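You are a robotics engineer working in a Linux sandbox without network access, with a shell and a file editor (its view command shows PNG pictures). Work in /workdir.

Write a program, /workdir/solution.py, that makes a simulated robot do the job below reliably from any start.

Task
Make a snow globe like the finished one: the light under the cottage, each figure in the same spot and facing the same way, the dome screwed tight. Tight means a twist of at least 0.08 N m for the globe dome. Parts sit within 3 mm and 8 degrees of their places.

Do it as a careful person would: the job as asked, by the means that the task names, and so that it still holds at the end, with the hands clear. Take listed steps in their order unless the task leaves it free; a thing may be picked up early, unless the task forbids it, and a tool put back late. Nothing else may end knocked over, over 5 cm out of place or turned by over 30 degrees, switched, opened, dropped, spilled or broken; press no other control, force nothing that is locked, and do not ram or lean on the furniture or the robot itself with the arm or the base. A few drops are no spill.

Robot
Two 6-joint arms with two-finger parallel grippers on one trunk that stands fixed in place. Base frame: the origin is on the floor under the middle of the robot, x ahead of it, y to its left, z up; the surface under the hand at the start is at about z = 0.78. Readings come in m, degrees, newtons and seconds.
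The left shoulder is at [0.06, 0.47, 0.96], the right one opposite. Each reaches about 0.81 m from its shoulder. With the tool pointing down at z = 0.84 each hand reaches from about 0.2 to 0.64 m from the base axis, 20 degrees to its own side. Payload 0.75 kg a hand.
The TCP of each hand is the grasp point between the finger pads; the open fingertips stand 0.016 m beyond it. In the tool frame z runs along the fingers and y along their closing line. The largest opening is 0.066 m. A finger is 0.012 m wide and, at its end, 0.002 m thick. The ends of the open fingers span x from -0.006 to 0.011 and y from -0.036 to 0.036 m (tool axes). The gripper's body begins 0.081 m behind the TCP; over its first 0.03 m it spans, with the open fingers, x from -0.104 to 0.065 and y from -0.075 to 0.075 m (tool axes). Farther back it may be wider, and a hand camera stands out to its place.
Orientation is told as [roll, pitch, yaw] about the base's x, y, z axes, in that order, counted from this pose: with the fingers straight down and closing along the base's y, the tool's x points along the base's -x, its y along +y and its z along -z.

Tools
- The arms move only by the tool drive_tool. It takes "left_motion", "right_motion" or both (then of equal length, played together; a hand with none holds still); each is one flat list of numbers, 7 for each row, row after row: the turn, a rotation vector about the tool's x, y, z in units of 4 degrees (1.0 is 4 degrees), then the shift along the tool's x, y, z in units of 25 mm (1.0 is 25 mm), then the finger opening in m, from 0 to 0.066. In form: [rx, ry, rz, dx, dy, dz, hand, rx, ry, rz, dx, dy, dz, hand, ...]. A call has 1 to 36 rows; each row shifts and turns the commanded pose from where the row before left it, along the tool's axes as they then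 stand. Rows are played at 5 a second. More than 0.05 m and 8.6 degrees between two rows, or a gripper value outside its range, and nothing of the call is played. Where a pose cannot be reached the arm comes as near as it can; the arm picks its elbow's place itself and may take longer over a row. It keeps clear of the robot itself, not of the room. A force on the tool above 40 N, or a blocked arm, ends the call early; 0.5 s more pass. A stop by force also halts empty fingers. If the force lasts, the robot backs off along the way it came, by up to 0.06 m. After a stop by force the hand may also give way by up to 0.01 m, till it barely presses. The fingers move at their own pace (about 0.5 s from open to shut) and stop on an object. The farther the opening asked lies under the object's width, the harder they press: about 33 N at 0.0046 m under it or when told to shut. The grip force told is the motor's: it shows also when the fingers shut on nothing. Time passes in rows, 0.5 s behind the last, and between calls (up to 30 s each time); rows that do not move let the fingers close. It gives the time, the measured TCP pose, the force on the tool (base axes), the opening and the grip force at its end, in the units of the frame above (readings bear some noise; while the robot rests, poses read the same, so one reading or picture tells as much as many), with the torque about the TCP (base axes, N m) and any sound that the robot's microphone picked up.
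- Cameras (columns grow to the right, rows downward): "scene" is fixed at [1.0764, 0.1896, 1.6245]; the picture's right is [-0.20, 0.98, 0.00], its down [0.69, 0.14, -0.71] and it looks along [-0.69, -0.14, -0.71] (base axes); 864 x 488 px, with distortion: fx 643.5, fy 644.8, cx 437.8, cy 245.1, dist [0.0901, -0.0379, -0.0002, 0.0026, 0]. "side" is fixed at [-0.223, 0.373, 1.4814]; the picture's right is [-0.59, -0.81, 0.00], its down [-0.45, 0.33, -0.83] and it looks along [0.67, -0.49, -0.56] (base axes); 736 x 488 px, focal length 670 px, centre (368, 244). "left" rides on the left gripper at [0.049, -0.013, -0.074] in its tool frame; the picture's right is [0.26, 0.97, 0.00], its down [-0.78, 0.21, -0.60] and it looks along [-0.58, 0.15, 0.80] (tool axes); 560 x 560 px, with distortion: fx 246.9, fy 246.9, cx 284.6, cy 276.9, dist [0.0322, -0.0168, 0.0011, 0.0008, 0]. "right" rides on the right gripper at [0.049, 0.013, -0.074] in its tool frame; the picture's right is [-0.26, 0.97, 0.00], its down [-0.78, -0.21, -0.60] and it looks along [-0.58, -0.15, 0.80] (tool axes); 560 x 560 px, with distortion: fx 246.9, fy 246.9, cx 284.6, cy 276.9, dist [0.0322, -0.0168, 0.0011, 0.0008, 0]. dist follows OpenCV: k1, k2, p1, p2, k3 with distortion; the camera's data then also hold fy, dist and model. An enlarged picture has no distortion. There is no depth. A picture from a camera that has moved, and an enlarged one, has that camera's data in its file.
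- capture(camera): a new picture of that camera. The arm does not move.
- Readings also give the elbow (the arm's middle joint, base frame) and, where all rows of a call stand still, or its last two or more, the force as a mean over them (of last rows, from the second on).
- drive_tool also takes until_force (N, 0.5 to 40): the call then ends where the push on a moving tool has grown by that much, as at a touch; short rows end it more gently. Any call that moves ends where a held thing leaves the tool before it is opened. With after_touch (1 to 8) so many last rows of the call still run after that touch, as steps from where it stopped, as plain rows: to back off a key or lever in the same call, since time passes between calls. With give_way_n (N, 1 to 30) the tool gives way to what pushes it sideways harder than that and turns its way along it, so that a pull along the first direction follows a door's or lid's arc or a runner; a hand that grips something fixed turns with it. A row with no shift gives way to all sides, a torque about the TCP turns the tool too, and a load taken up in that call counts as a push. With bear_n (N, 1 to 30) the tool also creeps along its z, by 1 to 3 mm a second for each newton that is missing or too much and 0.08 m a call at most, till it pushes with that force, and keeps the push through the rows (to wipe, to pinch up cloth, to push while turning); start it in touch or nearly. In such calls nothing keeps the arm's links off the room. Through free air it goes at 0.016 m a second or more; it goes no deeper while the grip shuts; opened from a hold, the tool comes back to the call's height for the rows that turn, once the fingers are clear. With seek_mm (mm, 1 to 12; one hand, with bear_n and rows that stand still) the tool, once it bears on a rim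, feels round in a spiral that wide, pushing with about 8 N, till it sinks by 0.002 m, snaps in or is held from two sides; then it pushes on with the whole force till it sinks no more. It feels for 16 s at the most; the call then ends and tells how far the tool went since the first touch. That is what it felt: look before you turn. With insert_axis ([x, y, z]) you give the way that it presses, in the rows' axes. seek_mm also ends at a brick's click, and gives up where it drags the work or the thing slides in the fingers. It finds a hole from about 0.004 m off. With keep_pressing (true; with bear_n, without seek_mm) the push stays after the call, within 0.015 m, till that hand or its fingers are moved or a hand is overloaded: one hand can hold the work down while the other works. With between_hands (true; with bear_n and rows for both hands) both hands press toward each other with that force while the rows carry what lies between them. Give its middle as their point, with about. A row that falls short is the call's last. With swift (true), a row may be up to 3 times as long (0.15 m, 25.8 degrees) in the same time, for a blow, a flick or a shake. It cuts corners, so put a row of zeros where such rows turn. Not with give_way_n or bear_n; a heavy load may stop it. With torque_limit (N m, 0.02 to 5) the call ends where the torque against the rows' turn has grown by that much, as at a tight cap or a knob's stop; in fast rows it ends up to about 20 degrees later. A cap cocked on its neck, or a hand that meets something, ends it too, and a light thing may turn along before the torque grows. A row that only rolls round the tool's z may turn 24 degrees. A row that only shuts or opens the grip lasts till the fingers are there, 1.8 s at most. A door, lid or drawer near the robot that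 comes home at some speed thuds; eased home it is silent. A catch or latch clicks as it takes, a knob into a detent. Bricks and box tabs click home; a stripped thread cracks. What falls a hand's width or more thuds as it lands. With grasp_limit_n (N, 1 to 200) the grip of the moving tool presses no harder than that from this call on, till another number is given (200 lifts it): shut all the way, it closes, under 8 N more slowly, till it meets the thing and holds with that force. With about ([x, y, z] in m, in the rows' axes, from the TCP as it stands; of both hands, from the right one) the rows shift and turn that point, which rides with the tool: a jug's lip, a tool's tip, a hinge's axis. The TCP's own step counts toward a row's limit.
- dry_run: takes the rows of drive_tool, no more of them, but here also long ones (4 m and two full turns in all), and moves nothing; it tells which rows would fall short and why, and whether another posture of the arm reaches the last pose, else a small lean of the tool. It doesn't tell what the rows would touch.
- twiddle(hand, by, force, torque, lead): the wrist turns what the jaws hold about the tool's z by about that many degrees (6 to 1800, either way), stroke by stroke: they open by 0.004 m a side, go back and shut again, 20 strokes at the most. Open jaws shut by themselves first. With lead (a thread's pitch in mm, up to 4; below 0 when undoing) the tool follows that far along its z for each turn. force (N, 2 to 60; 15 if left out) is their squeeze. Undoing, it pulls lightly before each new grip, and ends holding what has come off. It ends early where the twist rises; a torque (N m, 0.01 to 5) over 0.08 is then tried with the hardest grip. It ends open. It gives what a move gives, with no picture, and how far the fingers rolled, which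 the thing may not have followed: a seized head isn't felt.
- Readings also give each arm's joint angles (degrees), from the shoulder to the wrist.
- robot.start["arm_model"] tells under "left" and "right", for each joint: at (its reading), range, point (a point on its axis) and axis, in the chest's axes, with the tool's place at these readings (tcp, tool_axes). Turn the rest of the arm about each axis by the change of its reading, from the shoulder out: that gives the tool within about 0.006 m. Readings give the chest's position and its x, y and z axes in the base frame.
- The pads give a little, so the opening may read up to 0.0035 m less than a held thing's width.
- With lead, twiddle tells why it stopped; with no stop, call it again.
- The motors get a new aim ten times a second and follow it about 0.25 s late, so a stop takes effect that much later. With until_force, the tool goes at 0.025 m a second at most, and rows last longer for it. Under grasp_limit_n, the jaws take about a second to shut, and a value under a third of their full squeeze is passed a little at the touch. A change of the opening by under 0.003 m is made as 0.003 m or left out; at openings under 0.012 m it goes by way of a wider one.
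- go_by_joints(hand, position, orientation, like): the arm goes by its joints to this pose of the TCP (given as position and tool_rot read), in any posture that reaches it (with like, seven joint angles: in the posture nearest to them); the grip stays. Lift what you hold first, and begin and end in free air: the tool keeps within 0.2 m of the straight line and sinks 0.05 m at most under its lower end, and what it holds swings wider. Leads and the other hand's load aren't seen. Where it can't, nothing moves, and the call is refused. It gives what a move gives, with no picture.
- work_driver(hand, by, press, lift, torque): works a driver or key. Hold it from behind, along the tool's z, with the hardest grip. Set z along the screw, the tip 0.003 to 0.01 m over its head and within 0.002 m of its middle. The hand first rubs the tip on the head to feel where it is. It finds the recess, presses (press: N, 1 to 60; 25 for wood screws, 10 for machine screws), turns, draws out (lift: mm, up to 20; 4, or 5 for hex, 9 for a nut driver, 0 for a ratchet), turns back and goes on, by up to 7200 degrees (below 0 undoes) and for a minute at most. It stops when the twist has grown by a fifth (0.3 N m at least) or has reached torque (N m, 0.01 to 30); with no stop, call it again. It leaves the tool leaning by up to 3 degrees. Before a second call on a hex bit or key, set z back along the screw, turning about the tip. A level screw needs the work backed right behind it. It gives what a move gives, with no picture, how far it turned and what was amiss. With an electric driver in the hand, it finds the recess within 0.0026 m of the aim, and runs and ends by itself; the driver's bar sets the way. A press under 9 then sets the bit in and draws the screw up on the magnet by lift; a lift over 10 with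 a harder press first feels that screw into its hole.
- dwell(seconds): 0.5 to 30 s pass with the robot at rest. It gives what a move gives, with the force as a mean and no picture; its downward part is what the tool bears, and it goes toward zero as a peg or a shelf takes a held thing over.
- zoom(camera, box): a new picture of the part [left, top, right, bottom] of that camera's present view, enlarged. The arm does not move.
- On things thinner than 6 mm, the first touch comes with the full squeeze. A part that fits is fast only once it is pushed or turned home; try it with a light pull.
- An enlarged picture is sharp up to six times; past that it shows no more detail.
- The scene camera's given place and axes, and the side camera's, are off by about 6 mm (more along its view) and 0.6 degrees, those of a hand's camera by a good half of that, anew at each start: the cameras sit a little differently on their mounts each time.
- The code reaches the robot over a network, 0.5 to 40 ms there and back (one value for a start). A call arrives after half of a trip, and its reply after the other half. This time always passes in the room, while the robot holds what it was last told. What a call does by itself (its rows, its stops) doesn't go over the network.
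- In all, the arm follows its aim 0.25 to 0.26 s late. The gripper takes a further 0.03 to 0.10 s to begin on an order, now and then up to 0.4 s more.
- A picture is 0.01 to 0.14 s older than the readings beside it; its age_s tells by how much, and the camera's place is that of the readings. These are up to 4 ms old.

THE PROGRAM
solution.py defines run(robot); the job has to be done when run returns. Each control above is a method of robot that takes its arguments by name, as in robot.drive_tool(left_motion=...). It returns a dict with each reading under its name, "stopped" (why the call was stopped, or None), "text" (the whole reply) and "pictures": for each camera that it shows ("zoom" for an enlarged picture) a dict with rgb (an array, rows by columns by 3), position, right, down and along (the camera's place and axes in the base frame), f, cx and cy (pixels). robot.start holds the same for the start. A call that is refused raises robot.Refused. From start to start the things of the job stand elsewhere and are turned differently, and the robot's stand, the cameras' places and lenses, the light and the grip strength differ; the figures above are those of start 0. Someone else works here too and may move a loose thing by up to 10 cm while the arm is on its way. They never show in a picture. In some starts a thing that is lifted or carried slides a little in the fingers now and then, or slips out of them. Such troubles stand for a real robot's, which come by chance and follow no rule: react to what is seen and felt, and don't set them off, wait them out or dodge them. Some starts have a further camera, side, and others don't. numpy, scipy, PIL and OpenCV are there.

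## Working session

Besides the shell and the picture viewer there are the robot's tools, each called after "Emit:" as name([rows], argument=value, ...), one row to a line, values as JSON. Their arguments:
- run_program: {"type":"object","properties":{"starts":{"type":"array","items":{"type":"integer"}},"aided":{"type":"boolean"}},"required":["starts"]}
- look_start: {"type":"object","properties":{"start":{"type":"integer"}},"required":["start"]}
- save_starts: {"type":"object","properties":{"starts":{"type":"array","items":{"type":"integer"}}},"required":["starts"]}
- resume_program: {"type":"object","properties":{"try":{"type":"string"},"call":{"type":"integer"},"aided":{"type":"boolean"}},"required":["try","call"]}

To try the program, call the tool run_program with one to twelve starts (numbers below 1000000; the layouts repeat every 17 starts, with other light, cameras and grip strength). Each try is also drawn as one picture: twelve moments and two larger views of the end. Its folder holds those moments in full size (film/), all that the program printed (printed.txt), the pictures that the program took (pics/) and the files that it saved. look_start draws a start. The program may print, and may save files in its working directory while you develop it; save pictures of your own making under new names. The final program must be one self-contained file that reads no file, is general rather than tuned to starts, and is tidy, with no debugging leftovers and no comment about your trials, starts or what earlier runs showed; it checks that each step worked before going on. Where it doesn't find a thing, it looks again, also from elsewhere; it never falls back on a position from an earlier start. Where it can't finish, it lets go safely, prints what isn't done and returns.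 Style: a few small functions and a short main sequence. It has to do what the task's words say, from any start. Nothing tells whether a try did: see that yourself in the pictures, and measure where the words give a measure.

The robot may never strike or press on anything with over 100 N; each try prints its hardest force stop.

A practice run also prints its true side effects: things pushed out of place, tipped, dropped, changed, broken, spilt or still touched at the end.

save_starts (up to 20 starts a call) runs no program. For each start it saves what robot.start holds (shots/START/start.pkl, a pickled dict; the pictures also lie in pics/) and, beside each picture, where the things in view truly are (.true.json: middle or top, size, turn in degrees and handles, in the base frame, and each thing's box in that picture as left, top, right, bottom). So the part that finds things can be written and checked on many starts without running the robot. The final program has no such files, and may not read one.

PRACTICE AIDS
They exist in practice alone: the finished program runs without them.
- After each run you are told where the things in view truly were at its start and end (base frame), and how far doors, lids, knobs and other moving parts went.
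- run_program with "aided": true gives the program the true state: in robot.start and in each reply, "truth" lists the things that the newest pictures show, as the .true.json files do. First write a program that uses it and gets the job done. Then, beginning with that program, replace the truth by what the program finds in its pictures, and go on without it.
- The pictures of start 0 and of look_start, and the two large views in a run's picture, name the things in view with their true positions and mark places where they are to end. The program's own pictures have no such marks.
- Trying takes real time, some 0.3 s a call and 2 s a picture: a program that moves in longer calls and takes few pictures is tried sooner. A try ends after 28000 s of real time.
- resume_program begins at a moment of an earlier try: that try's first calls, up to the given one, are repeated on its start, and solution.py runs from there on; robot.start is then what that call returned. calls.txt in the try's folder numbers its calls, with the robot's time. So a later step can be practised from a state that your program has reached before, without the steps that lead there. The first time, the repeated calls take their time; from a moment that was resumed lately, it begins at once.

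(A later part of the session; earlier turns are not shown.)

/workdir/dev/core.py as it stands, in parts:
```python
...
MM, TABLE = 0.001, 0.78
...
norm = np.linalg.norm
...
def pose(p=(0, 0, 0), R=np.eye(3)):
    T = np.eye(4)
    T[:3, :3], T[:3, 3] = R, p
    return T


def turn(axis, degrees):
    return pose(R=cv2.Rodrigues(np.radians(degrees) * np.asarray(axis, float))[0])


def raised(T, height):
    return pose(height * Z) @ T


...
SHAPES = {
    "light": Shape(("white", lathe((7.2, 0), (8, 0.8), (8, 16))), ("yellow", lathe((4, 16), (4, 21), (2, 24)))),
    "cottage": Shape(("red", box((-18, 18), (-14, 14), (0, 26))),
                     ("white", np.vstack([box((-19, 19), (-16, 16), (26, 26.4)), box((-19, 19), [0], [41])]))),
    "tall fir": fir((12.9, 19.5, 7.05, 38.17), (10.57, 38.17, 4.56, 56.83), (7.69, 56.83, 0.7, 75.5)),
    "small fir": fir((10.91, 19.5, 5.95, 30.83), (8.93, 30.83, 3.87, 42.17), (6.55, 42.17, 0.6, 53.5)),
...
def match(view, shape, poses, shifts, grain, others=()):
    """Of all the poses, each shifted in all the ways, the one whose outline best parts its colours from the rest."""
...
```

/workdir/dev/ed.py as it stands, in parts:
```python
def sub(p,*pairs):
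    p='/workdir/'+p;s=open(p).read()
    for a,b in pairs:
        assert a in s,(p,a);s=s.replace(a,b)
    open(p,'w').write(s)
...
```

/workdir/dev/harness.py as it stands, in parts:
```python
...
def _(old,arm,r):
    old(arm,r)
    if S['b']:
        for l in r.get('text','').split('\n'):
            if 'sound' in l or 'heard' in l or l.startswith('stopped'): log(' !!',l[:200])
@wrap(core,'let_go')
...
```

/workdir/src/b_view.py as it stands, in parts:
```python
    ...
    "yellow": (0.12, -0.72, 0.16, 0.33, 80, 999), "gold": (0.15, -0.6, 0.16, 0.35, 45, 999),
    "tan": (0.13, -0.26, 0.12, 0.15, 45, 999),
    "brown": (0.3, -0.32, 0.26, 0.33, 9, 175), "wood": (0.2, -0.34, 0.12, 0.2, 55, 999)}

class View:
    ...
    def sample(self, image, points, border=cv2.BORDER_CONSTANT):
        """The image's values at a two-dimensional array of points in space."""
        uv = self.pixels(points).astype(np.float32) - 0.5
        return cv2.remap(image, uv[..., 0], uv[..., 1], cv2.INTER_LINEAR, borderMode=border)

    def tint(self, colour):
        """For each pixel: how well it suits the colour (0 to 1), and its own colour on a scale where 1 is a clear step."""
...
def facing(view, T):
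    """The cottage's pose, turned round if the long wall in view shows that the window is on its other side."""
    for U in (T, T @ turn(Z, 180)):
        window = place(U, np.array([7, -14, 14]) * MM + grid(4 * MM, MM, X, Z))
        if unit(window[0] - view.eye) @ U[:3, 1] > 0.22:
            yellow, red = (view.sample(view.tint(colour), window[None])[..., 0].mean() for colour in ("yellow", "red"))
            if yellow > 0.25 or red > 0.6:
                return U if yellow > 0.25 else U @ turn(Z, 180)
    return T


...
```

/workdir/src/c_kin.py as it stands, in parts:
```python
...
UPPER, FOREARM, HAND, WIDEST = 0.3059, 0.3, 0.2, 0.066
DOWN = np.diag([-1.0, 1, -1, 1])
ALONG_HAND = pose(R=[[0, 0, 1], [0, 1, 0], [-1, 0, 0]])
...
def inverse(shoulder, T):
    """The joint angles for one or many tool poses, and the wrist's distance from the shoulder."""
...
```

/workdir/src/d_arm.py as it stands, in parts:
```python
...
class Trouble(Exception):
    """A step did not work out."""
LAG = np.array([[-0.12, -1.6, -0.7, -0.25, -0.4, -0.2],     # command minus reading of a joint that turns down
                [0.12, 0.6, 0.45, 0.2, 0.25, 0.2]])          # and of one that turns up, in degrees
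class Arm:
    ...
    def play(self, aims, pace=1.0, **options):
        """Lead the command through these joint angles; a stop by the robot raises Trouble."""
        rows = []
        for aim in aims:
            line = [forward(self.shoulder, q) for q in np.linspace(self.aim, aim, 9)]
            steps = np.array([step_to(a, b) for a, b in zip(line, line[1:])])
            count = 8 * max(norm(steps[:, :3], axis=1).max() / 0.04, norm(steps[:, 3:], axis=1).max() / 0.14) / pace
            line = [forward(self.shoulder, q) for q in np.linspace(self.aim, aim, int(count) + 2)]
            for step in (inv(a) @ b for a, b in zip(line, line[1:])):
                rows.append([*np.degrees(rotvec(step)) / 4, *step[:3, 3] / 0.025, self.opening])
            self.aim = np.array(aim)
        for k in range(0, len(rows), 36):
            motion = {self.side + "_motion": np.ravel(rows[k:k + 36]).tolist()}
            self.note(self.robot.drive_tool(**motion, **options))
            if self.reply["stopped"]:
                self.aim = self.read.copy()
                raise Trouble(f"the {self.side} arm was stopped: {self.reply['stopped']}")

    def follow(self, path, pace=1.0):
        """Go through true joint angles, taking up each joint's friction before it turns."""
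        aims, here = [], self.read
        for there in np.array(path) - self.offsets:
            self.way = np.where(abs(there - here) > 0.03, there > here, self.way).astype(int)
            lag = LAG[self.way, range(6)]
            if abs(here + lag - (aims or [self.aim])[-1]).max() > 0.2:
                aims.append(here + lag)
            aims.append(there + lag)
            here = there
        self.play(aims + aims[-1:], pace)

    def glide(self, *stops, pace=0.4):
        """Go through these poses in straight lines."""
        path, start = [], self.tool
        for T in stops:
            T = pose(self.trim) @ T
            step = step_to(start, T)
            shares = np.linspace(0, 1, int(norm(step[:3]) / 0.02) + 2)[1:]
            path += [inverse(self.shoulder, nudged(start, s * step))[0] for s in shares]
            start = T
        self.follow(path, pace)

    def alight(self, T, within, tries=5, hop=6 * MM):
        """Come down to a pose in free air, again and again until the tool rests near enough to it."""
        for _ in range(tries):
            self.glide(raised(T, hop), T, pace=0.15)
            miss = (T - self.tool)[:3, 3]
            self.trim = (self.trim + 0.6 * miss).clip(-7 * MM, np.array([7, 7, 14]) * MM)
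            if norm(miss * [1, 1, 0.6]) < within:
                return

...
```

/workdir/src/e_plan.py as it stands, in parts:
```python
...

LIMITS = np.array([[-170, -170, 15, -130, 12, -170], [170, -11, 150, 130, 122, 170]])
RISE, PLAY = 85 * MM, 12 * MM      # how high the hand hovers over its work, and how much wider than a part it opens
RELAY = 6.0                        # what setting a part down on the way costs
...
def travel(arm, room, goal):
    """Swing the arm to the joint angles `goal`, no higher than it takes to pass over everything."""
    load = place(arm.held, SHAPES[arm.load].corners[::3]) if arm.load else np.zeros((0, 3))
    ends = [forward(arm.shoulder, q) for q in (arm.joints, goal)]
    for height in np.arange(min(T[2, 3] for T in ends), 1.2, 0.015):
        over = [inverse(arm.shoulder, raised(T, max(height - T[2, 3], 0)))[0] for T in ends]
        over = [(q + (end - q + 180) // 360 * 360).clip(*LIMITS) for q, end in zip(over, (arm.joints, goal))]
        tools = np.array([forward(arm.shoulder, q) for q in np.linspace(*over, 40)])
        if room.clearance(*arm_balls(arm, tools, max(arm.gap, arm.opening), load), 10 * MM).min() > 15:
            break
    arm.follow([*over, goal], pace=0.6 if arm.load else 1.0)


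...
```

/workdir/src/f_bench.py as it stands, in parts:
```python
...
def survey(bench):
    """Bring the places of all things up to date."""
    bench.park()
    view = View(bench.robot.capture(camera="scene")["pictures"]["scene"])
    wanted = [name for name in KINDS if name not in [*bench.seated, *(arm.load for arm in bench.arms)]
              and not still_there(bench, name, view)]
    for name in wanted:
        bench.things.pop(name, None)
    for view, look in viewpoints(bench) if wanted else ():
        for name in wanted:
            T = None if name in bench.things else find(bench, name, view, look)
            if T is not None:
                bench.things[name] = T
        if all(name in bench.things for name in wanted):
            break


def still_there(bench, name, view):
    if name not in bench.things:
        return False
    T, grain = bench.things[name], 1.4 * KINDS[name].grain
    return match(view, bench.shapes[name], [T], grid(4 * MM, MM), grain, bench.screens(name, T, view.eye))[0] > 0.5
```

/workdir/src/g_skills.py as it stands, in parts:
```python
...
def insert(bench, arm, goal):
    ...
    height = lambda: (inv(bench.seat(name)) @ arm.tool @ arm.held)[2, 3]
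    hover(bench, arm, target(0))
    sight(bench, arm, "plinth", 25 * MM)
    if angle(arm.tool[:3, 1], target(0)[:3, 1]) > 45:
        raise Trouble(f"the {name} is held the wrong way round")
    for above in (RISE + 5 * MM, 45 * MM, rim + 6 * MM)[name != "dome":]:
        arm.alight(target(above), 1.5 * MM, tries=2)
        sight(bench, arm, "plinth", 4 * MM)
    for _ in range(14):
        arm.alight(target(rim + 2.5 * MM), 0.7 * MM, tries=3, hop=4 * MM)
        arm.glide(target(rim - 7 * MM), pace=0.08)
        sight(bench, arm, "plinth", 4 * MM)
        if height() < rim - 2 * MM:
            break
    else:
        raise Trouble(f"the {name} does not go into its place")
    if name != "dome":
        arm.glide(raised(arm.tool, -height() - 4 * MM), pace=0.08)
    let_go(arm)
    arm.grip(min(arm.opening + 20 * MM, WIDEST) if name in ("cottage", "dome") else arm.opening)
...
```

View /workdir/runs/030_start104/film.png

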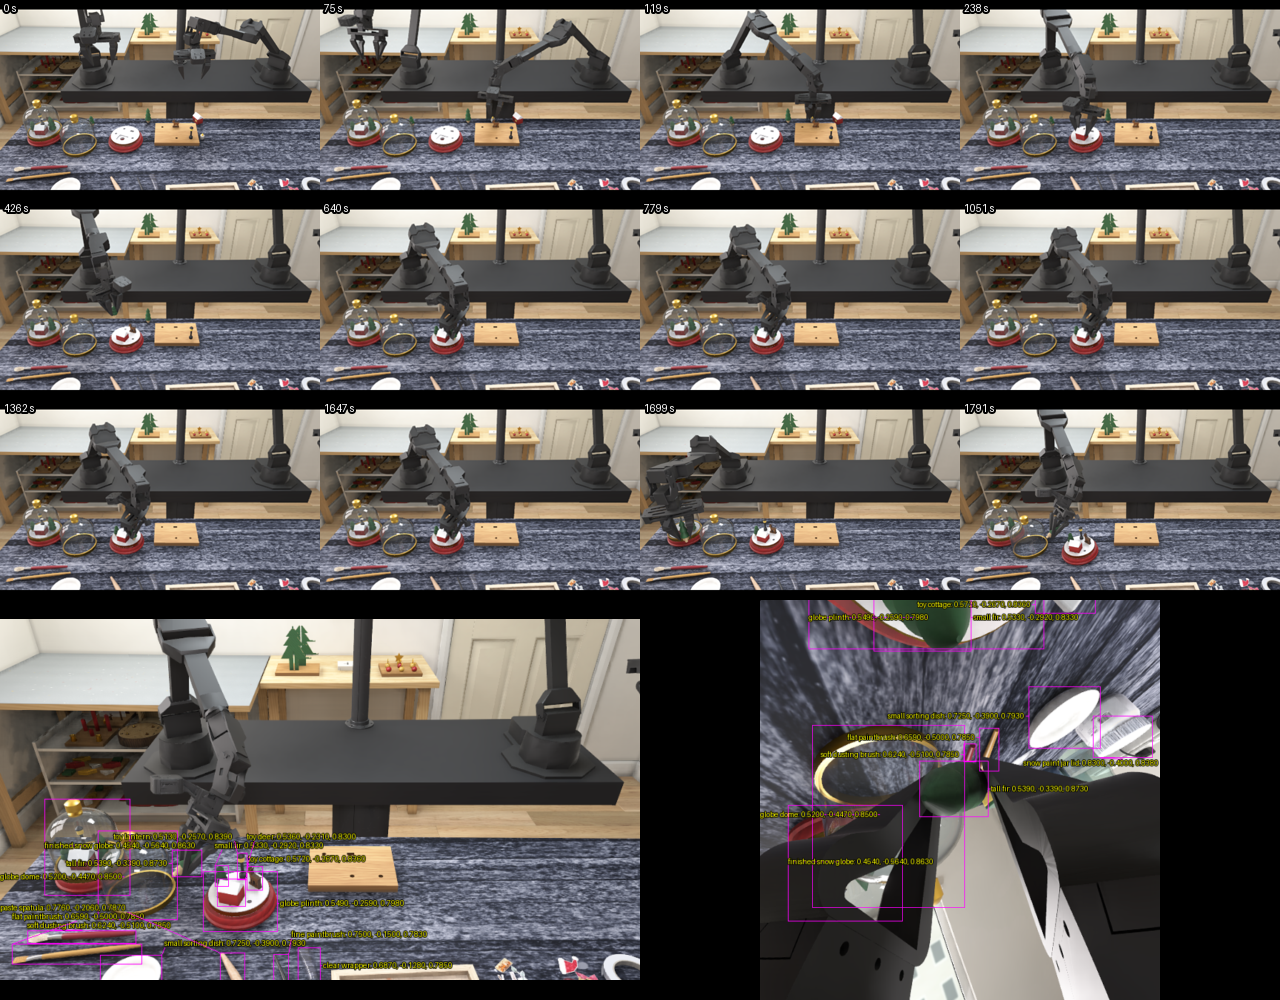

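```bash
cd /workdir/dev; cat > /tmp/e.py <<'EOF'
from ed import *
sub('src/c_kin.py',("DOWN = np.diag","LIMITS = np.array([[-170, -170, 26, -130, 12, -168], [170, -11, 150, 130, 122, 168]])      # well inside the joints' ranges\nDOWN = np.diag"))
sub('src/e_plan.py',("LIMITS = np.array([[-170, -170, 15, -130, 12, -170], [170, -11, 150, 130, 122, 170]])\n",""),
("    arm.follow([*over, goal], pace=0.6 if arm.load else 1.0)\n",
"    arm.follow([arm.joints, *over, goal], pace=0.6 if arm.load else 1.0)\n    arm.aim += 0.4 * (arm.read + LAG[arm.way, range(6)] - arm.aim)      # the reckoning of the command drifts otherwise\n"))
sub('src/d_arm.py',
('''            if self.reply["stopped"]:
                self.aim = self.read.copy()
                raise Trouble(f"the {self.side} arm was stopped: {self.reply['stopped']}")
''','''            if self.reply["stopped"] or "out of reach" in self.reply["text"]:
                self.aim = self.read.copy()
                raise Trouble(f"the {self.side} arm was stopped: {self.reply['stopped'] or 'out of reach'}")
'''),
('''        """Go through true joint angles, taking up each joint's friction before it turns."""
        aims, here = [], self.read
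        for there in np.array(path) - self.offsets:
''','''        """Go from the first of these true joint angles through the rest, taking up each joint's friction before it turns."""
        aims, here = [], path[0] - self.offsets
        for there in np.clip(path[1:], LIMITS[0] - 4, LIMITS[1] + 4) - self.offsets:
'''),
('''        path, start = [], self.tool
''','''        start = pose(self.trim) @ self.tool
        path = [inverse(self.shoulder, start)[0]]
'''),
("norm(miss * [1, 1, 0.6])","norm(miss * [1, 1, 0.45])"))
sub('src/b_view.py',('''    "tan": (0.13, -0.26, 0.12, 0.15, 45, 999),
''','''    "tan": (0.13, -0.26, 0.12, 0.15, 45, 999), "pane": (0.1, -0.56, 0.18, 0.42, 60, 999),
'''),
('''            yellow, red = (view.sample(view.tint(colour), window[None])[..., 0].mean() for colour in ("yellow", "red"))
            if yellow > 0.25 or red > 0.6:
                return U if yellow > 0.25 else U @ turn(Z, 180)''','''            pane, wall = (view.sample(view.tint(colour), window[None])[..., 0].mean() for colour in ("pane", "red"))
            if pane > 0.3 or wall > 0.6:
                return U if pane > 0.3 else U @ turn(Z, 180)'''))
sub('src/f_bench.py',('''    for name in wanted:
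        bench.things.pop(name, None)
''','''    before = {name: bench.things.pop(name) for name in wanted if name in bench.things}
'''),
('''            if T is not None:
                bench.things[name] = T
''','''            if T is not None:
                moved = name not in before or norm((T - before[name])[:3] @ np.r_[SHAPES[name].middle, 1]) > 4 * MM
                bench.things[name] = T if moved else before[name]
'''),
("view.eye))[0] > 0.5","view.eye))[0] > 0.36"))
sub('src/g_skills.py',('''    for _ in range(14):
        arm.alight(target(rim + 2.5 * MM), 0.7 * MM, tries=3, hop=4 * MM)
        arm.glide(target(rim - 7 * MM), pace=0.08)
''','''    for peck in range(14):
        aside = pose(turn(Z, 137 * peck)[:3, 0] * max(peck - 3, 0) ** 0.5 * 0.5 * MM)
        arm.alight(aside @ target(rim + 2.5 * MM), 0.7 * MM, tries=3, hop=4 * MM)
        arm.glide(raised(arm.tool, -height() + rim - 7 * MM), pace=0.08)
'''))
sub('dev/harness.py',("if 'sound' in l or 'heard' in l","if 'sound' in l or 'heard' in l or 'reach' in l"))
EOF
PYTHONPATH=. python3 /tmp/e.py; python3 build.py; python3 t13.py $(seq 0 16)
```

```text
0 1.5 light:R10  cottage:R10  deer:R20  small fir:L30 R10  lantern:R40  tall fir:R40  dome:R20  screw R lean 0 sweep 300
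1 1.8 light:R10  cottage:R10  deer:R10  small fir:L20 R10  lantern:R20  tall fir:L40  dome:R10  screw R lean 0 sweep 300
2 1.9 light:L20 R10  cottage:R20  deer:R10  small fir:R10  lantern:R20  tall fir:R-0  dome:R10  screw R lean 0 sweep 300
3 3.3 light:R10  cottage:L10 R40  deer:R10  small fir:R20  lantern:R30  tall fir:L10 R30  dome:R10  screw R lean 0 sweep 300
4 0.9 light:R10  cottage:R40  deer:R10  small fir:R10  lantern:R20  tall fir:R20  dome:R10  screw R lean 0 sweep 300
5 3.4 light:R20  cottage:L40 R10  deer:R20 R10  small fir:L40  lantern:L60  tall fir:R20  dome:R20  screw R lean 0 sweep 300
6 1.5 light:R10  cottage:R10  deer:L40  small fir:L20  lantern:L40  tall fir:L30  dome:R10  screw R lean 0 sweep 300
7 2.7 light:L30  cottage:R40  deer:R10  small fir:L10 R50  lantern:R40  tall fir:R50  dome:R10  screw R lean 0 sweep 300
8 2.3 light:R20  cottage:R40* R20  deer:L40  small fir:R20  lantern:L40  tall fir:L40  dome:R20  screw R lean 24 sweep 132
9 3.6 light:L10 R10  cottage:L50*  deer:R30  small fir:R10  lantern:R50  tall fir:L30  dome:R20  screw R lean 0 sweep 300
10 0.8 light:L40  cottage:R20  deer:R10  small fir:R10  lantern:R30  tall fir:R30  dome:R10  screw R lean 0 sweep 300
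11 1.3 light:L-10  cottage:L20*  deer:L10  small fir:L30 R10  lantern:L20  tall fir:L20  dome:R10  screw R lean 0 sweep 300
12 2.6 light:R10  cottage:R10  deer:L10 R10  small fir:R20  lantern:R50  tall fir:R30  dome:R20  screw R lean 6 sweep 132
13 1.8 light:R30  cottage:R40  deer:R20  small fir:L20 R10  lantern:R40  tall fir:R-0  dome:R10  screw R lean 0 sweep 300
14 1.6 light:L30  cottage:L10 L30  deer:R10  small fir:R20  lantern:R50  tall fir:R20  dome:R10  screw R lean 0 sweep 300
15 1.5 light:R20  cottage:L-7>44 R56>-30  deer:R20  small fir:R10  lantern:R30  tall fir:R20  dome:R10  screw R lean 0 sweep 300
16 2.9 light:L20  cottage:L-17>34* R-26>60  deer:L20  small fir:L10  lantern:L20  tall fir:L20  dome:R10  screw R lean 0 sweep 300
```

Emit:
run_program(starts=[104,118,110], aided=true)

```text
start 104: the program ran to its end; ended at 707 s after 397 calls; force stops 0; side effects: none; picture: runs/031_start104/film.png
truly, at the start (base frame, m): globe plinth middle [0.489, -0.247, 0.798], turned -112.0 degrees; button light middle [0.468, 0.052, 0.792], turned -102.0 degrees; toy cottage middle [0.355, 0.048, 0.8], turned 28.0 degrees; tall fir middle [0.364, -0.167, 0.818], turned -7.0 degrees; small fir middle [0.39, -0.402, 0.807], turned 33.0 degrees; toy deer middle [0.415, -0.051, 0.81], turned -90.0 degrees; toy lantern middle [0.485, 0.005, 0.819], turned -90.0 degrees; globe dome middle [0.511, -0.416, 0.85], turned -90.0 degrees; figure board middle [0.45, -0.05, 0.788], turned -90.0 degrees; finished snow globe middle [0.454, -0.564, 0.863], turned -91.0 degrees; soft dusting brush middle [0.624, -0.51, 0.785], turned -87.0 degrees; clear wrapper middle [0.687, -0.128, 0.785], its own corners [[0.653, -0.124, 0.78], [0.661, -0.148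, 0.78], [0.72, -0.125, 0.78], [0.715, -0.111, 0.781]], 72% lying open; fox card middle [0.679, 0.177, 0.781], turned -48.0 degrees; flat paintbrush middle [0.659, -0.5, 0.785], turned -82.0 degrees; small sorting dish middle [0.725, -0.39, 0.793], turned -90.0 degrees
truly, at the end (base frame, m): globe plinth middle [0.49, -0.246, 0.798], turned -114.0 degrees; button light middle [0.511, -0.255, 0.817], turned 140.0 degrees; toy cottage middle [0.51, -0.255, 0.832], turned -114.0 degrees; tall fir middle [0.512, -0.217, 0.844], turned 171.0 degrees; small fir middle [0.483, -0.282, 0.833], turned 92.0 degrees; toy deer middle [0.47, -0.223, 0.83], turned -115.0 degrees; toy lantern middle [0.454, -0.254, 0.839], turned -115.0 degrees; globe dome middle [0.49, -0.246, 0.876], turned 58.0 degrees; finished snow globe middle [0.454, -0.564, 0.863], turned -91.0 degrees; soft dusting brush middle [0.624, -0.51, 0.785], turned -87.0 degrees; flat paintbrush middle [0.659, -0.5, 0.785], turned -82.0 degrees
The snow globe is finished.

start 118: the program ran to its end; ended at 1111 s after 593 calls; force stops 0; side effects: none; picture: runs/031_start118/film.png
truly, at the start (base frame, m): globe plinth middle [0.337, -0.065, 0.798], turned 102.0 degrees; button light middle [0.409, 0.109, 0.792], turned -25.0 degrees; toy cottage middle [0.276, 0.155, 0.795], turned -171.0 degrees; tall fir middle [0.5, 0.066, 0.818], turned -114.0 degrees; small fir middle [0.263, 0.264, 0.807], turned 59.0 degrees; toy deer middle [0.325, 0.202, 0.81], turned -90.0 degrees; toy lantern middle [0.395, 0.258, 0.819], turned -90.0 degrees; globe dome middle [0.351, -0.227, 0.85], turned -96.0 degrees; figure board middle [0.36, 0.203, 0.788], turned -90.0 degrees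; clear wrapper middle [0.587, 0.072, 0.785], its own corners [[0.553, 0.076, 0.78], [0.561, 0.051, 0.78], [0.62, 0.075, 0.78], [0.615, 0.089, 0.781]], 72% lying open; fox card middle [0.579, 0.377, 0.781], turned -48.0 degrees; paste spatula middle [0.676, -0.006, 0.787], turned -147.0 degrees; frosted paper sprig middle [0.604, 0.401, 0.78], turned 45.0 degrees; paper hat cutout middle [0.576, 0.478, 0.781], turned 101.0 degrees; paper deer cutout middle [0.627, 0.382, 0.781], turned 23.0 degrees; fine paintbrush middle [0.65, 0.05, 0.783], turned 23.0 degrees
truly, at the end (base frame, m): globe plinth middle [0.336, -0.058, 0.798], turned 103.0 degrees; button light middle [0.315, -0.063, 0.817], turned 173.0 degrees; toy cottage middle [0.314, -0.063, 0.832], turned 103.0 degrees; tall fir middle [0.336, -0.095, 0.844], turned -78.0 degrees; small fir middle [0.32, -0.025, 0.833], turned 160.0 degrees; toy deer middle [0.366, -0.065, 0.83], turned 103.0 degrees; toy lantern middle [0.36, -0.03, 0.839], turned -77.0 degrees; globe dome middle [0.336, -0.058, 0.876], turned -174.0 degrees; finished snow globe middle [0.344, -0.396, 0.863], turned -105.0 degrees; paper hat cutout middle [0.576, 0.478, 0.781], turned 101.0 degrees; foam tape roll middle [0.599, 0.559, 0.785], turned -90.0 degrees; plywood sledge shape middle [0.611, 0.492, 0.783], turned 70.0 degrees; paper poinsettia middle [0.614, 0.495, 0.78], turned 63.0 degrees; fox card middle [0.579, 0.377, 0.781], turned -48.0 degrees; soft dusting brush middle [0.524, -0.31, 0.785], turned -87.0 degrees; paper baubles cutout middle [0.627, 0.457, 0.782], turned -131.0 degrees
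Trying again: the lantern does not go into its place
The snow globe is finished.

start 110: the program ran to its end; ended at 1246 s after 594 calls; force stops 2, the hardest at 40 N; side effects: none; picture: runs/031_start110/film.png
truly, at the start (base frame, m): globe plinth middle [0.491, -0.079, 0.798], turned -86.0 degrees; button light middle [0.364, 0.091, 0.792], turned -138.0 degrees; toy cottage middle [0.511, 0.065, 0.816], turned 50.0 degrees; tall fir middle [0.615, 0.081, 0.818], turned 163.0 degrees; small fir middle [0.435, -0.216, 0.807], turned -156.0 degrees; toy deer middle [0.421, 0.117, 0.81], turned -91.0 degrees; toy lantern middle [0.492, 0.172, 0.819], turned -91.0 degrees; globe dome middle [0.528, -0.245, 0.85], turned 177.0 degrees; figure board middle [0.456, 0.118, 0.788], turned -91.0 degrees; finished snow globe middle [0.45, -0.431, 0.863], turned -71.0 degrees; soft dusting brush middle [0.624, -0.36, 0.785], turned -87.0 degrees; flat paintbrush middle [0.659, -0.35, 0.785], turned -82.0 degrees; clear wrapper middle [0.687, 0.022, 0.785], its own corners [[0.653, 0.026, 0.78], [0.661, 0.002, 0.78], [0.72, 0.025, 0.78], [0.715, 0.039, 0.781]], 72% lying open; small sorting dish middle [0.725, -0.24, 0.793], turned -90.0 degrees; paste spatula middle [0.776, -0.056, 0.787], turned -147.0 degrees
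truly, at the end (base frame, m): globe plinth middle [0.486, -0.08, 0.798], turned -83.0 degrees; button light middle [0.508, -0.077, 0.817], turned -158.0 degrees; toy cottage middle [0.481, -0.082, 0.831], turned -81.0 degrees; tall fir middle [0.489, -0.044, 0.844], turned 81.0 degrees; small fir middle [0.498, -0.116, 0.833], turned -99.0 degrees; toy deer middle [0.455, -0.07, 0.83], turned -83.0 degrees; toy lantern middle [0.459, -0.106, 0.839], turned 52.0 degrees; globe dome middle [0.486, -0.08, 0.881], turned 45.0 degrees; finished snow globe middle [0.45, -0.431, 0.863], turned -71.0 degrees; soft dusting brush middle [0.624, -0.36, 0.785], turned -87.0 degrees
Trying again: the right arm was stopped: stopped in row 13 (right hand): the force on the tool passed its limit at 40 N (the readings are from after the stop); the commanded pose is now the measured one
Trying again: the dome is not where it was
Trying again: the dome is not where it was
Trying again: the dome is not where it was
Trying again: the dome is not where it was
Trying again: the dome is not where it was
Trying again: the dome or the plinth is nowhere to be seen
Trying again: the dome is not where it was
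Trying again: the dome is not where it was
Not done: dome
```

```bash
cd /workdir; cat > dev/pecks.sh <<'EOF'
#!/bin/bash
# one line per move: pecks, seat check, troubles
cd /workdir; n=$(ls runs | tail -1 | cut -d_ -f1)
for d in runs/${n}_*; do echo; echo "#### $d"; sed 's/  */ /g; s/-0\.0\b/0/g; s/\[ /[/g; s/tall fir/tall/; s/small fir/small/' $d/log.txt | awk '
/ == /{l=$6" "$7; gsub(/\.0/,"",l); printf "\n%s %s %s%s%s: ",$1,$3,substr($4,1,1),l,($0~/to seat/?"":" relay"); next}
/ gap /{ if (match($0,/miss \[[^]]*\]/)) printf "g%s%s ",$3,substr($0,RSTART+5,RLENGTH-5)}
/held/{ if (match($0,/rel \[[^]]*\]/)) {r=substr($0,RSTART+5,RLENGTH-6); split(r,a," "); if (a[3]<11.9) printf "(%s) ",r}}
/SEAT/{printf "SEAT %s ",$5}
/MISS/{printf "\n  %s ",substr($0,1,200)}
/PRINT|twists|FINAL|Error|!!/{printf "\n  %s ",substr($0,1,200)}' | cut -c1-300; done
EOF
chmod +x dev/pecks.sh; dev/pecks.sh
```

```text
#### runs/031_start104

8 light l[20 20] relay: g14.4[-0.4 0.0 -0.9] 
78 light r[0 0]: g14.8[0.4 -0.9 -0.7] (0.6 4.2 -3.5) SEAT 0.69 
161 cottage r[20 20]: g35.9[-0.3 0.2 1.1] (-0.2 0.5 11.0) (-0.2 -1.1 -0.1) SEAT 0.71 
225 deer r[10 10]: g7.8[-0.6 -0.1 -0.4] (-0.3 -0.7 9.6) (-0.4 0.9 9.7) (0.4 -0.1 3.5) SEAT 0.48 
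295 small r[10 10]: g20.3[0.7 0.4 1.1] (0 -0.5 2.9) SEAT 0.74 
344 lantern r[20 20]: g12.5[0.2 -0.4 -0.5] (0.1 -0.1 2.3) SEAT 0.79 
413 tall r[10 10]: g24.6[0 -0.2 -0.3] (0.2 -3.0 9.8) (-0.5 -2.8 9.7) (0.5 2.5 10.0) (0.5 -2.3 10.0) (0.4 -0.5 5.8) SEAT 0.69 
518 dome r[10 10]: g25.0[0.1 0.3 1.8] (0.3 -0.2 7.5) g25.0[0.2 -0.7 -0.2] 
   632 twists 1 3 3 2 9 3 4 3 4 4 4 8 9 1 5 7 6 6 11 5 6 5 6 7 1 False Fz 21.0 dome 0.878 pl -113.0 [0.489, -0.247] g25.0[1.4 -1.5 1.6] 
   683 twists 4 5 4 6 7 6 6 5 8 4 5 2 5 2 4 7 2 3 12 13 22 49 True Fz 19.3 dome 0.876 pl -114.0 [0.49, -0.246] 
   701 twists height 0.5 
   707 PRINT The snow globe is finished. 
   707 FINAL lig ok cot ok dee ok sma ok lan ok tal ok dom ok plinth [0.49, -0.246] -114.0 

#### runs/031_start110

8 light r[20 20]: g14.8[0.2 -0.7 -0.8] (-0.2 -0.7 1.0) SEAT 0.80 
90 cottage r[39 40] relay: g30.4[-0.3 -0.2 -0.4] 
151 cottage r[20 20]: g36.8[-0.2 0.7 -0.1] (0 -0.6 10.2) (1.5 1.3 3.2) (-0.9 1.6 3.9) (0.9 -0.3 2.4) (0.9 -2.1 3.6) (1.0 -0.3 2.3) (-0.6 -0.8 0.3) SEAT 0.80 
260 deer l[40 40]: g7.6[-0.8 -0.5 0.1] (1.9 -0.4 6.9) SEAT 0.66 
340 small r[30 30]: g20.4[-0.1 -0.6 -0.3] (2.1 0.5 9.4) (0.4 -0.1 1.7) SEAT 0.87 
408 lantern l[40 40] relay: g12.4[-0.4 0.6 0.4] 
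458 lantern r[20 20]: g12.8[0.8 0.3 -0.2] (0.9 0.0 2.2) SEAT 0.89 
513 tall l[40 40]: g24.4[0.0 -0.6 1.0] (0.0 -1.8 11.8) (0.2 -2.2 9.4) (1.8 1.5 9.2) (-0.4 -1.0 8.2) (1.0 -0.8 8.2) (1.2 -2.4 9.4) (0.1 -0.5 4.1) SEAT 0.81 
644 dome r[20 20]: g24.8[0.8 0.3 0.2] (-9.3 0.3 11.8) (-1.2 -0.6 3.2) 
   760 SURVEY v96 pli MISS10 | pli 51 0.484,-0.079,1 y-83 
   788 !! stopped in row 19 (right hand): the force on the tool passed its limit at 40 N (the readings are from after the stop); the commanded pose is now the measured one 
   793 !! stopped in row 13 (right hand): the force on the tool passed its limit at 40 N (the readings are from after the stop); the commanded pose is now the measured one 
   793 twists height 6.8 
   793 PRINT Trying again: the right arm was stopped: stopped in row 13 (right hand): the force on the tool passed its limit at 40 N (the readings are from after the stop); the commanded pose is now the 
   841 SURVEY v102 pli MISS10 | dom 46 0.463,-0.122,1 | pli MISS20 | pli MISS9 | pli 39 0.488,-0.087,0 y-83 
841 dome r[21 20]: 
   858 PRINT Trying again: the dome is not where it was 
   903 SURVEY v108 pli MISS10 | dom 46 0.463,-0.122,0 | pli MISS17 | pli MISS9 | pli 39 0.488,-0.087,0 y-83 
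903 dome r[20 20]: 
   920 PRINT Trying again: the dome is not where it was 
   963 SURVEY v114 pli MISS11 | dom 46 0.463,-0.122,1 | pli MISS16 | pli MISS9 | pli 39 0.488,-0.086,0 y-83 
963 dome r[21 20]: 
   980 PRINT Trying again: the dome is not where it was 
   1023 SURVEY v120 pli MISS10 | dom 48 0.463,-0.122,1 | pli MISS17 | pli MISS8 | pli 38 0.488,-0.087,0 y-83 
1023 dome r[21 20]: 
   1041 PRINT Trying again: the dome is not where it was 
   1059 SURVEY v124 pli MISS10 | dom 46 0.463,-0.122,1 | pli 34 0.485,-0.082,1 y-85 
1059 dome r[21 21]: 
   1079 PRINT Trying again: the dome is not where it was 
   1147 SURVEY v131 pli MISS10 | dom 46 0.463,-0.122,1 | pli MISS19 | pli MISS9 | pli MISS8 | pli MISS8 
   1147 PRINT Trying again: the dome or the plinth is nowhere to be seen 
   1184 SURVEY v135 pli MISS10 | pli MISS16 | pli MISS8 | pli 39 0.488,-0.087,0 y-83 
1184 dome r[20 20]: 
   1201 PRINT Trying again: the dome is not where it was 
   1219 SURVEY v139 pli MISS10 | dom 43 0.463,-0.122,0 | pli 35 0.485,-0.082,1 y-85 
1219 dome r[20 21]: 
   1238 PRINT Trying again: the dome is not where it was 
   1246 PRINT Not done: dome 
   1246 FINAL lig ok cot BAD [1.4 -27.2 -1.5] yaw 2 tilt 84 dee BAD [-0.5 -1.6 -0.1] yaw 0 tilt 5 sma ok lan ok tal ok dom BAD [0.0 0.0 5.5] yaw 128 tilt 0 plinth [0.486, -0.08] -83.0 

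#### runs/031_start118

8 light l[10 9]: g14.6[-0.4 -0.8 -0.6] (0.9 -0.7 11.5) (-2.1 -4.0 6.1) (0.2 -0.2 5.1) (0.6 -2.7 6.2) (-0.2 0.2 2.6) SEAT 0.54 
139 cottage l[-32 53] relay: g35.1[0.3 0.5 0.4] 
201 cottage l[-7 44] relay: g36.9[-0.1 -1.2 0.5] 
263 cottage l[-36 50]: g36.9[-0.2 -0.3 -1.2] (1.2 -0.9 11.4) (0.5 -0.1 0.1) SEAT 0.87 
330 deer l[21 20]: g7.6[0.2 -0.3 1.7] (0.6 0.4 2.9) SEAT 0.69 
399 small l[10 10]: g20.5[-1.3 0.0 -1.7] (1.9 -2.9 9.9) (-1.1 -0.2 9.0) (0.4 -0.3 6.6) SEAT 0.68 
497 lantern l[10 10]: g12.6[0.0 -1.5 0.0] (-1.1 -2.7 9.3) (-0.8 1.4 9.4) (1.4 -0.2 8.5) (-2.6 -0.3 9.5) (1.0 -0.3 8.0) (-1.7 2.2 9.3) (0.5 -0.6 8.5) (-2.9 2.2 9.3) (-0.1 -3.5 9.1) (-1.6 0.7 11.4) (-3.6 0.8 9.4) (0.5 0 7.8) (-3.0 2.0 9.3) (-3.1 -1.1 9.4) 
   705 PRINT Trying again: the lantern does not go into its place (-0.4 2.2 9.1) (0.8 3.8 9.2) (-0.6 0.4 8.2) (0.5 0.5 8.5) (0.2 0.8 7.7) (-1.8 -0.2 8.5) (-0.3 0.7 7.4) SEAT 0.81 
822 tall l[29 30]: g24.8[-0.2 0.1 -1.1] (0.6 0 3.7) SEAT 0.69 
898 dome r[9 10]: g24.9[0.3 0.6 0.7] (-5.1 -3.1 10.7) (-0.2 0.6 8.4) g24.4[-0.4 0.1 -0.2] 
   1034 twists 7 4 1 9 6 6 9 8 8 7 5 11 4 8 7 7 4 3 6 5 3 8 4 8 4 False Fz 18.8 dome 0.878 pl 104.0 [0.335, -0.059] g24.3[-0.7 -0.6 -0.9] 
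   1087 twists 4 6 4 6 10 7 6 7 5 7 7 4 4 7 5 6 5 5 10 23 59 True Fz 14.4 dome 0.876 pl 103.0 [0.336, -0.058] 
   1104 twists height 1.2 
   1111 PRINT The snow globe is finished. 
   1111 FINAL lig ok cot ok dee ok sma ok lan ok tal ok dom ok plinth [0.336, -0.058] 103.0 
```

```bash
cd /workdir; ls; ls runs | tail -20; wc -l src/*.py; cat src/a_geom.py
```

```text
dev
pics
runs
shots
solution.py
src
start0
019_start106
020_start103
021_start103
022_start103
023_start102
023_start103
023_start117
024_start103
025_start103
026_start103
027_start103
027_start104
028_start103
029_start104
029_start118
030_start104
030_start118
031_start104
031_start110
031_start118
  189 src/a_geom.py
  184 src/b_view.py
   33 src/c_kin.py
  143 src/d_arm.py
  160 src/e_plan.py
  180 src/f_bench.py
  233 src/g_skills.py
   74 src/h_main.py
 1196 total
import collections
import itertools
import operator

import cv2
import numpy as np
from scipy.spatial import ConvexHull
from scipy.spatial.transform import Rotation

MM, TABLE = 0.001, 0.78
X, Y, Z = np.eye(3)
inv = np.linalg.inv
norm = np.linalg.norm
first = operator.itemgetter(0)


# ---------------------------------------------------------------- poses (4 x 4 matrices)

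def pose(p=(0, 0, 0), R=np.eye(3)):
    T = np.eye(4)
    T[:3, :3], T[:3, 3] = R, p
    return T


def turn(axis, degrees):
    return pose(R=cv2.Rodrigues(np.radians(degrees) * np.asarray(axis, float))[0])


def raised(T, height):
    return pose(height * Z) @ T


def rotvec(T):
    return Rotation.from_matrix(T[:3, :3]).as_rotvec()


def place(T, points):
    return points @ T[:3, :3].T + T[:3, 3]


def unit(v):
    return v / (norm(v, axis=-1, keepdims=True) + 1e-12)


def nudged(T, step):
    """T shifted by step[:3] and turned about its own origin by step[3:], in outer axes."""
    return pose(T[:3, 3] + step[:3], cv2.Rodrigues(np.array(step[3:], float))[0] @ T[:3, :3])


def step_to(A, B):
    return np.r_[B[:3, 3] - A[:3, 3], rotvec(B @ inv(A))]


def angle(a, b):
    return np.degrees(np.arccos(np.clip(unit(a) @ unit(b), -1, 1)))


def heading(v):
    return np.degrees(np.arctan2(v[1], v[0]))


# ---------------------------------------------------------------- shapes

class Shape:
    """A body made of convex pieces (colour, corners in mm), with points along its edges."""

    def __init__(self, *pieces, spacing=0.8):
        self.pieces, self.planes, rows = pieces, [], []
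        for k, (_, corners) in enumerate(pieces):
            hull = ConvexHull(np.array(corners, float) * MM)
            faces = hull.equations
            self.planes.append(faces[np.unique(faces.round(5), axis=0, return_index=True)[1]])
            for i, c in itertools.product(range(len(faces)), range(3)):
                j = hull.neighbors[i, c]
                if j > i and faces[i, :3] @ faces[j, :3] < 0.99999:
                    a, b = hull.points[np.delete(hull.simplices[i], c)]
                    n = max(1, round(norm(b - a) / (spacing * MM)))
                    rows += [[*(a + (b - a) * (s + 0.5) / n), *unit(b - a), *faces[i, :3], *faces[j, :3], k]
                             for s in range(n)]
        rows = np.array(rows)
        colours = np.array([colour for colour, _ in pieces])[rows[:, 12].astype(int)]
        seam = np.zeros(len(rows), bool)
        for (colour, _), planes in zip(pieces, self.planes):
            for one, other in (rows[:, 6:9], rows[:, 9:12]), (rows[:, 9:12], rows[:, 6:9]):
                seam |= (colours == colour) & (depth(planes, rows[:, :3] + (0.4 * one - 0.1 * other) * MM) < 0)
        self.points, self.along, self.left, self.right = np.split(rows[~seam, :12], 4, axis=1)
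        self.colours = colours[~seam]
        self.corners = np.vstack([corners for _, corners in pieces]) * MM
        self.middle = (self.corners.min(0) + self.corners.max(0)) / 2
        self.radius = norm(self.corners - self.middle, axis=1).max()

    def hides(self, eye, points):
        """Which of the points (own frame) cannot be seen from the eye."""
        hidden = np.zeros(len(points), bool)
        for planes in self.planes:
            start = planes[:, :3] @ eye[:, None] + planes[:, 3:] + 0.03 * MM
            rate = planes[:, :3] @ (points - eye).T
            at = -start / np.where(abs(rate) < 1e-12, 1e-12, rate)
            hidden |= np.where(rate < 0, at, 0).max(0) < np.where(rate >= 0, at, 1).min(0).clip(max=1)
        return hidden

    def outline(self, T, eye, others=()):
        """The visible edges at pose T: points, outward and lengthwise directions, colours, and which are creases."""
        own_eye = place(inv(T), eye)
        ray = self.points - own_eye
        a, b = (ray * self.left).sum(1), (ray * self.right).sum(1)
        crease = (a < 0) & (b < 0) & ((self.left * self.right).sum(1) < 0.75)
        keep = np.flatnonzero((a * b < 0) | crease)
        keep = keep[~self.hides(own_eye, self.points[keep])]
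        for shape, U in others:
            keep = keep[~shape.hides(place(inv(U), eye), place(inv(U) @ T, self.points[keep]))]
        out = unit(np.cross(self.along[keep], ray[keep]))
        out *= np.sign((out * (self.left + self.right)[keep]).sum(1) + 1e-9)[:, None]
        return (place(T, self.points[keep]), out @ T[:3, :3].T, self.along[keep] @ T[:3, :3].T,
                self.colours[keep], crease[keep])


def depth(planes, points):
    """Roughly how far the points lie outside a convex piece (below 0: inside)."""
    return (points @ planes[:, :3].T + planes[:, 3]).max(-1)


def lathe(*rings, at=(0, 0), sides=36):
    a = np.linspace(0, 2 * np.pi, sides, endpoint=False)
    return np.vstack([np.c_[at[0] + r * np.cos(a), at[1] + r * np.sin(a), z + 0 * a] for r, z in rings])


def hoop(inner, outer, height, sides=48):
    corners = lathe((inner, 0), (inner, height), (outer, 0), (outer, height), sides=sides).reshape(4, sides, 3)
    return [corners[:, [k - 1, k]].reshape(-1, 3) for k in range(sides)]


def box(xs, ys, zs):
    return np.array(list(itertools.product(xs, ys, zs)))


def slab(half, *xz):
    return np.array([(x, y, z) for x, z in xz for y in (-half, half)])


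def fir(*tiers):
    return Shape(("tan", lathe((3.2, 0), (4, 0.8), (4, 9.5))), ("tan", lathe((8, 9.5), (8, 19.5))),
                 *[("green", lathe((r, z), (r, z + 3), (top_r, top_z))) for r, z, top_r, top_z in tiers])


FINGER = np.array([[16, 0, 9.3, 0, 1.85], [-25, -14.5, 17.7, 3.9, 19.3], [-75, -22, 34, 3, 32]])  # z, x span, y span


def fingers(gap, stages=2):
    """The two fingers in the tool's frame; with one stage, only their well-known outer ends."""
    cuts = [[box((a, b), side * (gap / MM / 2 + np.array([c, d])), [z]) for z, a, b, c, d in FINGER] for side in (-1, 1)]
    return Shape(*[("black", np.vstack(cut[k:k + 2])) for cut in cuts for k in range(stages)], spacing=stages ** 4)


DEER_SIDE = [
    [(-11.4, 13.3), (-8.4, 13.3), (-7.7, 24.3), (-10.5, 24.3)], [(-6.4, 13.3), (-3.6, 13.3), (-4.1, 24.3), (-6.7, 24.3)],
    [(1.2, 13.3), (4.1, 13.3), (4.3, 24.3), (1.6, 24.3)], [(6.5, 13.3), (9.3, 13.3), (8.3, 24.3), (5.5, 24.3)],
    [(-10.5, 24.1), (8.3, 24.3), (9.5, 28.8), (8.8, 31.1), (4.6, 33.2), (-7.7, 32.8), (-10.7, 30.3), (-11.3, 27.8)],
    [(4.6, 33.2), (7.3, 39.6), (10.3, 40), (10.7, 35.6), (8.8, 31.1)],
    [(10.3, 40), (14.7, 38.8), (15.5, 36.9), (14.2, 35.1), (10.7, 35.6)],
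    [(3.8, 46.5), (4.9, 47.1), (8.7, 40.8), (7.3, 39.6)], [(11.1, 46.6), (12.3, 46.1), (10.3, 40), (8.7, 40.8)],
    [(-14, 32.7), (-13, 33.9), (-9.4, 31.8), (-11, 29.8)]]
SHAPES = {
    "light": Shape(("white", lathe((7.2, 0), (8, 0.8), (8, 16))), ("yellow", lathe((4, 16), (4, 21), (2, 24)))),
    "cottage": Shape(("red", box((-18, 18), (-14, 14), (0, 26))),
                     ("white", np.vstack([box((-19, 19), (-16, 16), (26, 26.4)), box((-19, 19), [0], [41])]))),
    "tall fir": fir((12.9, 19.5, 7.05, 38.17), (10.57, 38.17, 4.56, 56.83), (7.69, 56.83, 0.7, 75.5)),
    "small fir": fir((10.91, 19.5, 5.95, 30.83), (8.93, 30.83, 3.87, 42.17), (6.55, 42.17, 0.6, 53.5)),
    "lantern": Shape(("black", lathe((3.2, 0), (4, 0.8), (4, 9.5))), ("black", lathe((7, 9.5), (7, 17.5), (3, 20.5))),
                     ("black", lathe((3, 20.5), (3, 48.5))), ("yellow", lathe((6, 48.5), (6, 57.5))),
                     ("black", lathe((7, 57.5), (7, 59.5), (1, 65.5)))),
    "deer": Shape(("brown", box((-7, 7), (-4, 4), (0, 9.5))), ("brown", box((-13, 13), (-4, 4), (9.5, 13.4))),
                  *[("brown", slab(4, *corners)) for corners in DEER_SIDE]),
    "board": Shape(("wood", box((-85, 85), (-62.5, 62.5), (0, 16))), spacing=3),
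    "dome": Shape(*[("gold", arc) for arc in hoop(55.6, 60, 11.2)],
                  ("gold", lathe((13.1, 123.4), (13.1, 137.3), (7, 141))), spacing=2),
    "plinth": Shape(("red", lathe((66, 0), (66, 5), sides=72)), ("red", lathe((63, 5), (63, 10), (61, 25), sides=72)),
                    ("white", lathe((54.05, 35.9), (54.05, 36), sides=72)),
                    *[("hole", lathe((4.25, 36), (4.25, 36.02), at=at, sides=24)) for at in ((-36, 8), (36, 8), (22, -30))],
                    ("hole", box((-21.25, -6.75), (-32.25, -23.75), (36, 36.02))),
                    ("white", box((-18.4, 18.4), (7.6, 36.4), (36, 36.02))), spacing=1.5),
}
SEATS = {  # where each part's foot belongs in the plinth's frame, as in the finished globe
    "light": (0, 22, 25), "cottage": (0, 22, 32), "tall fir": (-36, 8, 26.5), "small fir": (36, 8, 26.5),
    "deer": (-14, -28, 26.5), "lantern": (22, -30, 26.5), "dome": (0, 0, 25)}
RIMS = {"light": 7, "cottage": 4, "dome": 11}      # how deep each goes into the plinth (mm); pegs go 9.5 mm deep
THREAD, PITCH = 6.5 * MM, 4 * MM                   # how high above its seat the loose dome rests, and its way in one turn
SHAPES["sample"] = Shape(*SHAPES["plinth"].pieces[:2], ("gold", lathe((60, 25), (60, 36.2), sides=48)),
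                         ("white", lathe((54, 36.2), (54, 36.3))), ("gold", SHAPES["dome"].pieces[-1][1] + 25 * Z), spacing=2)
```

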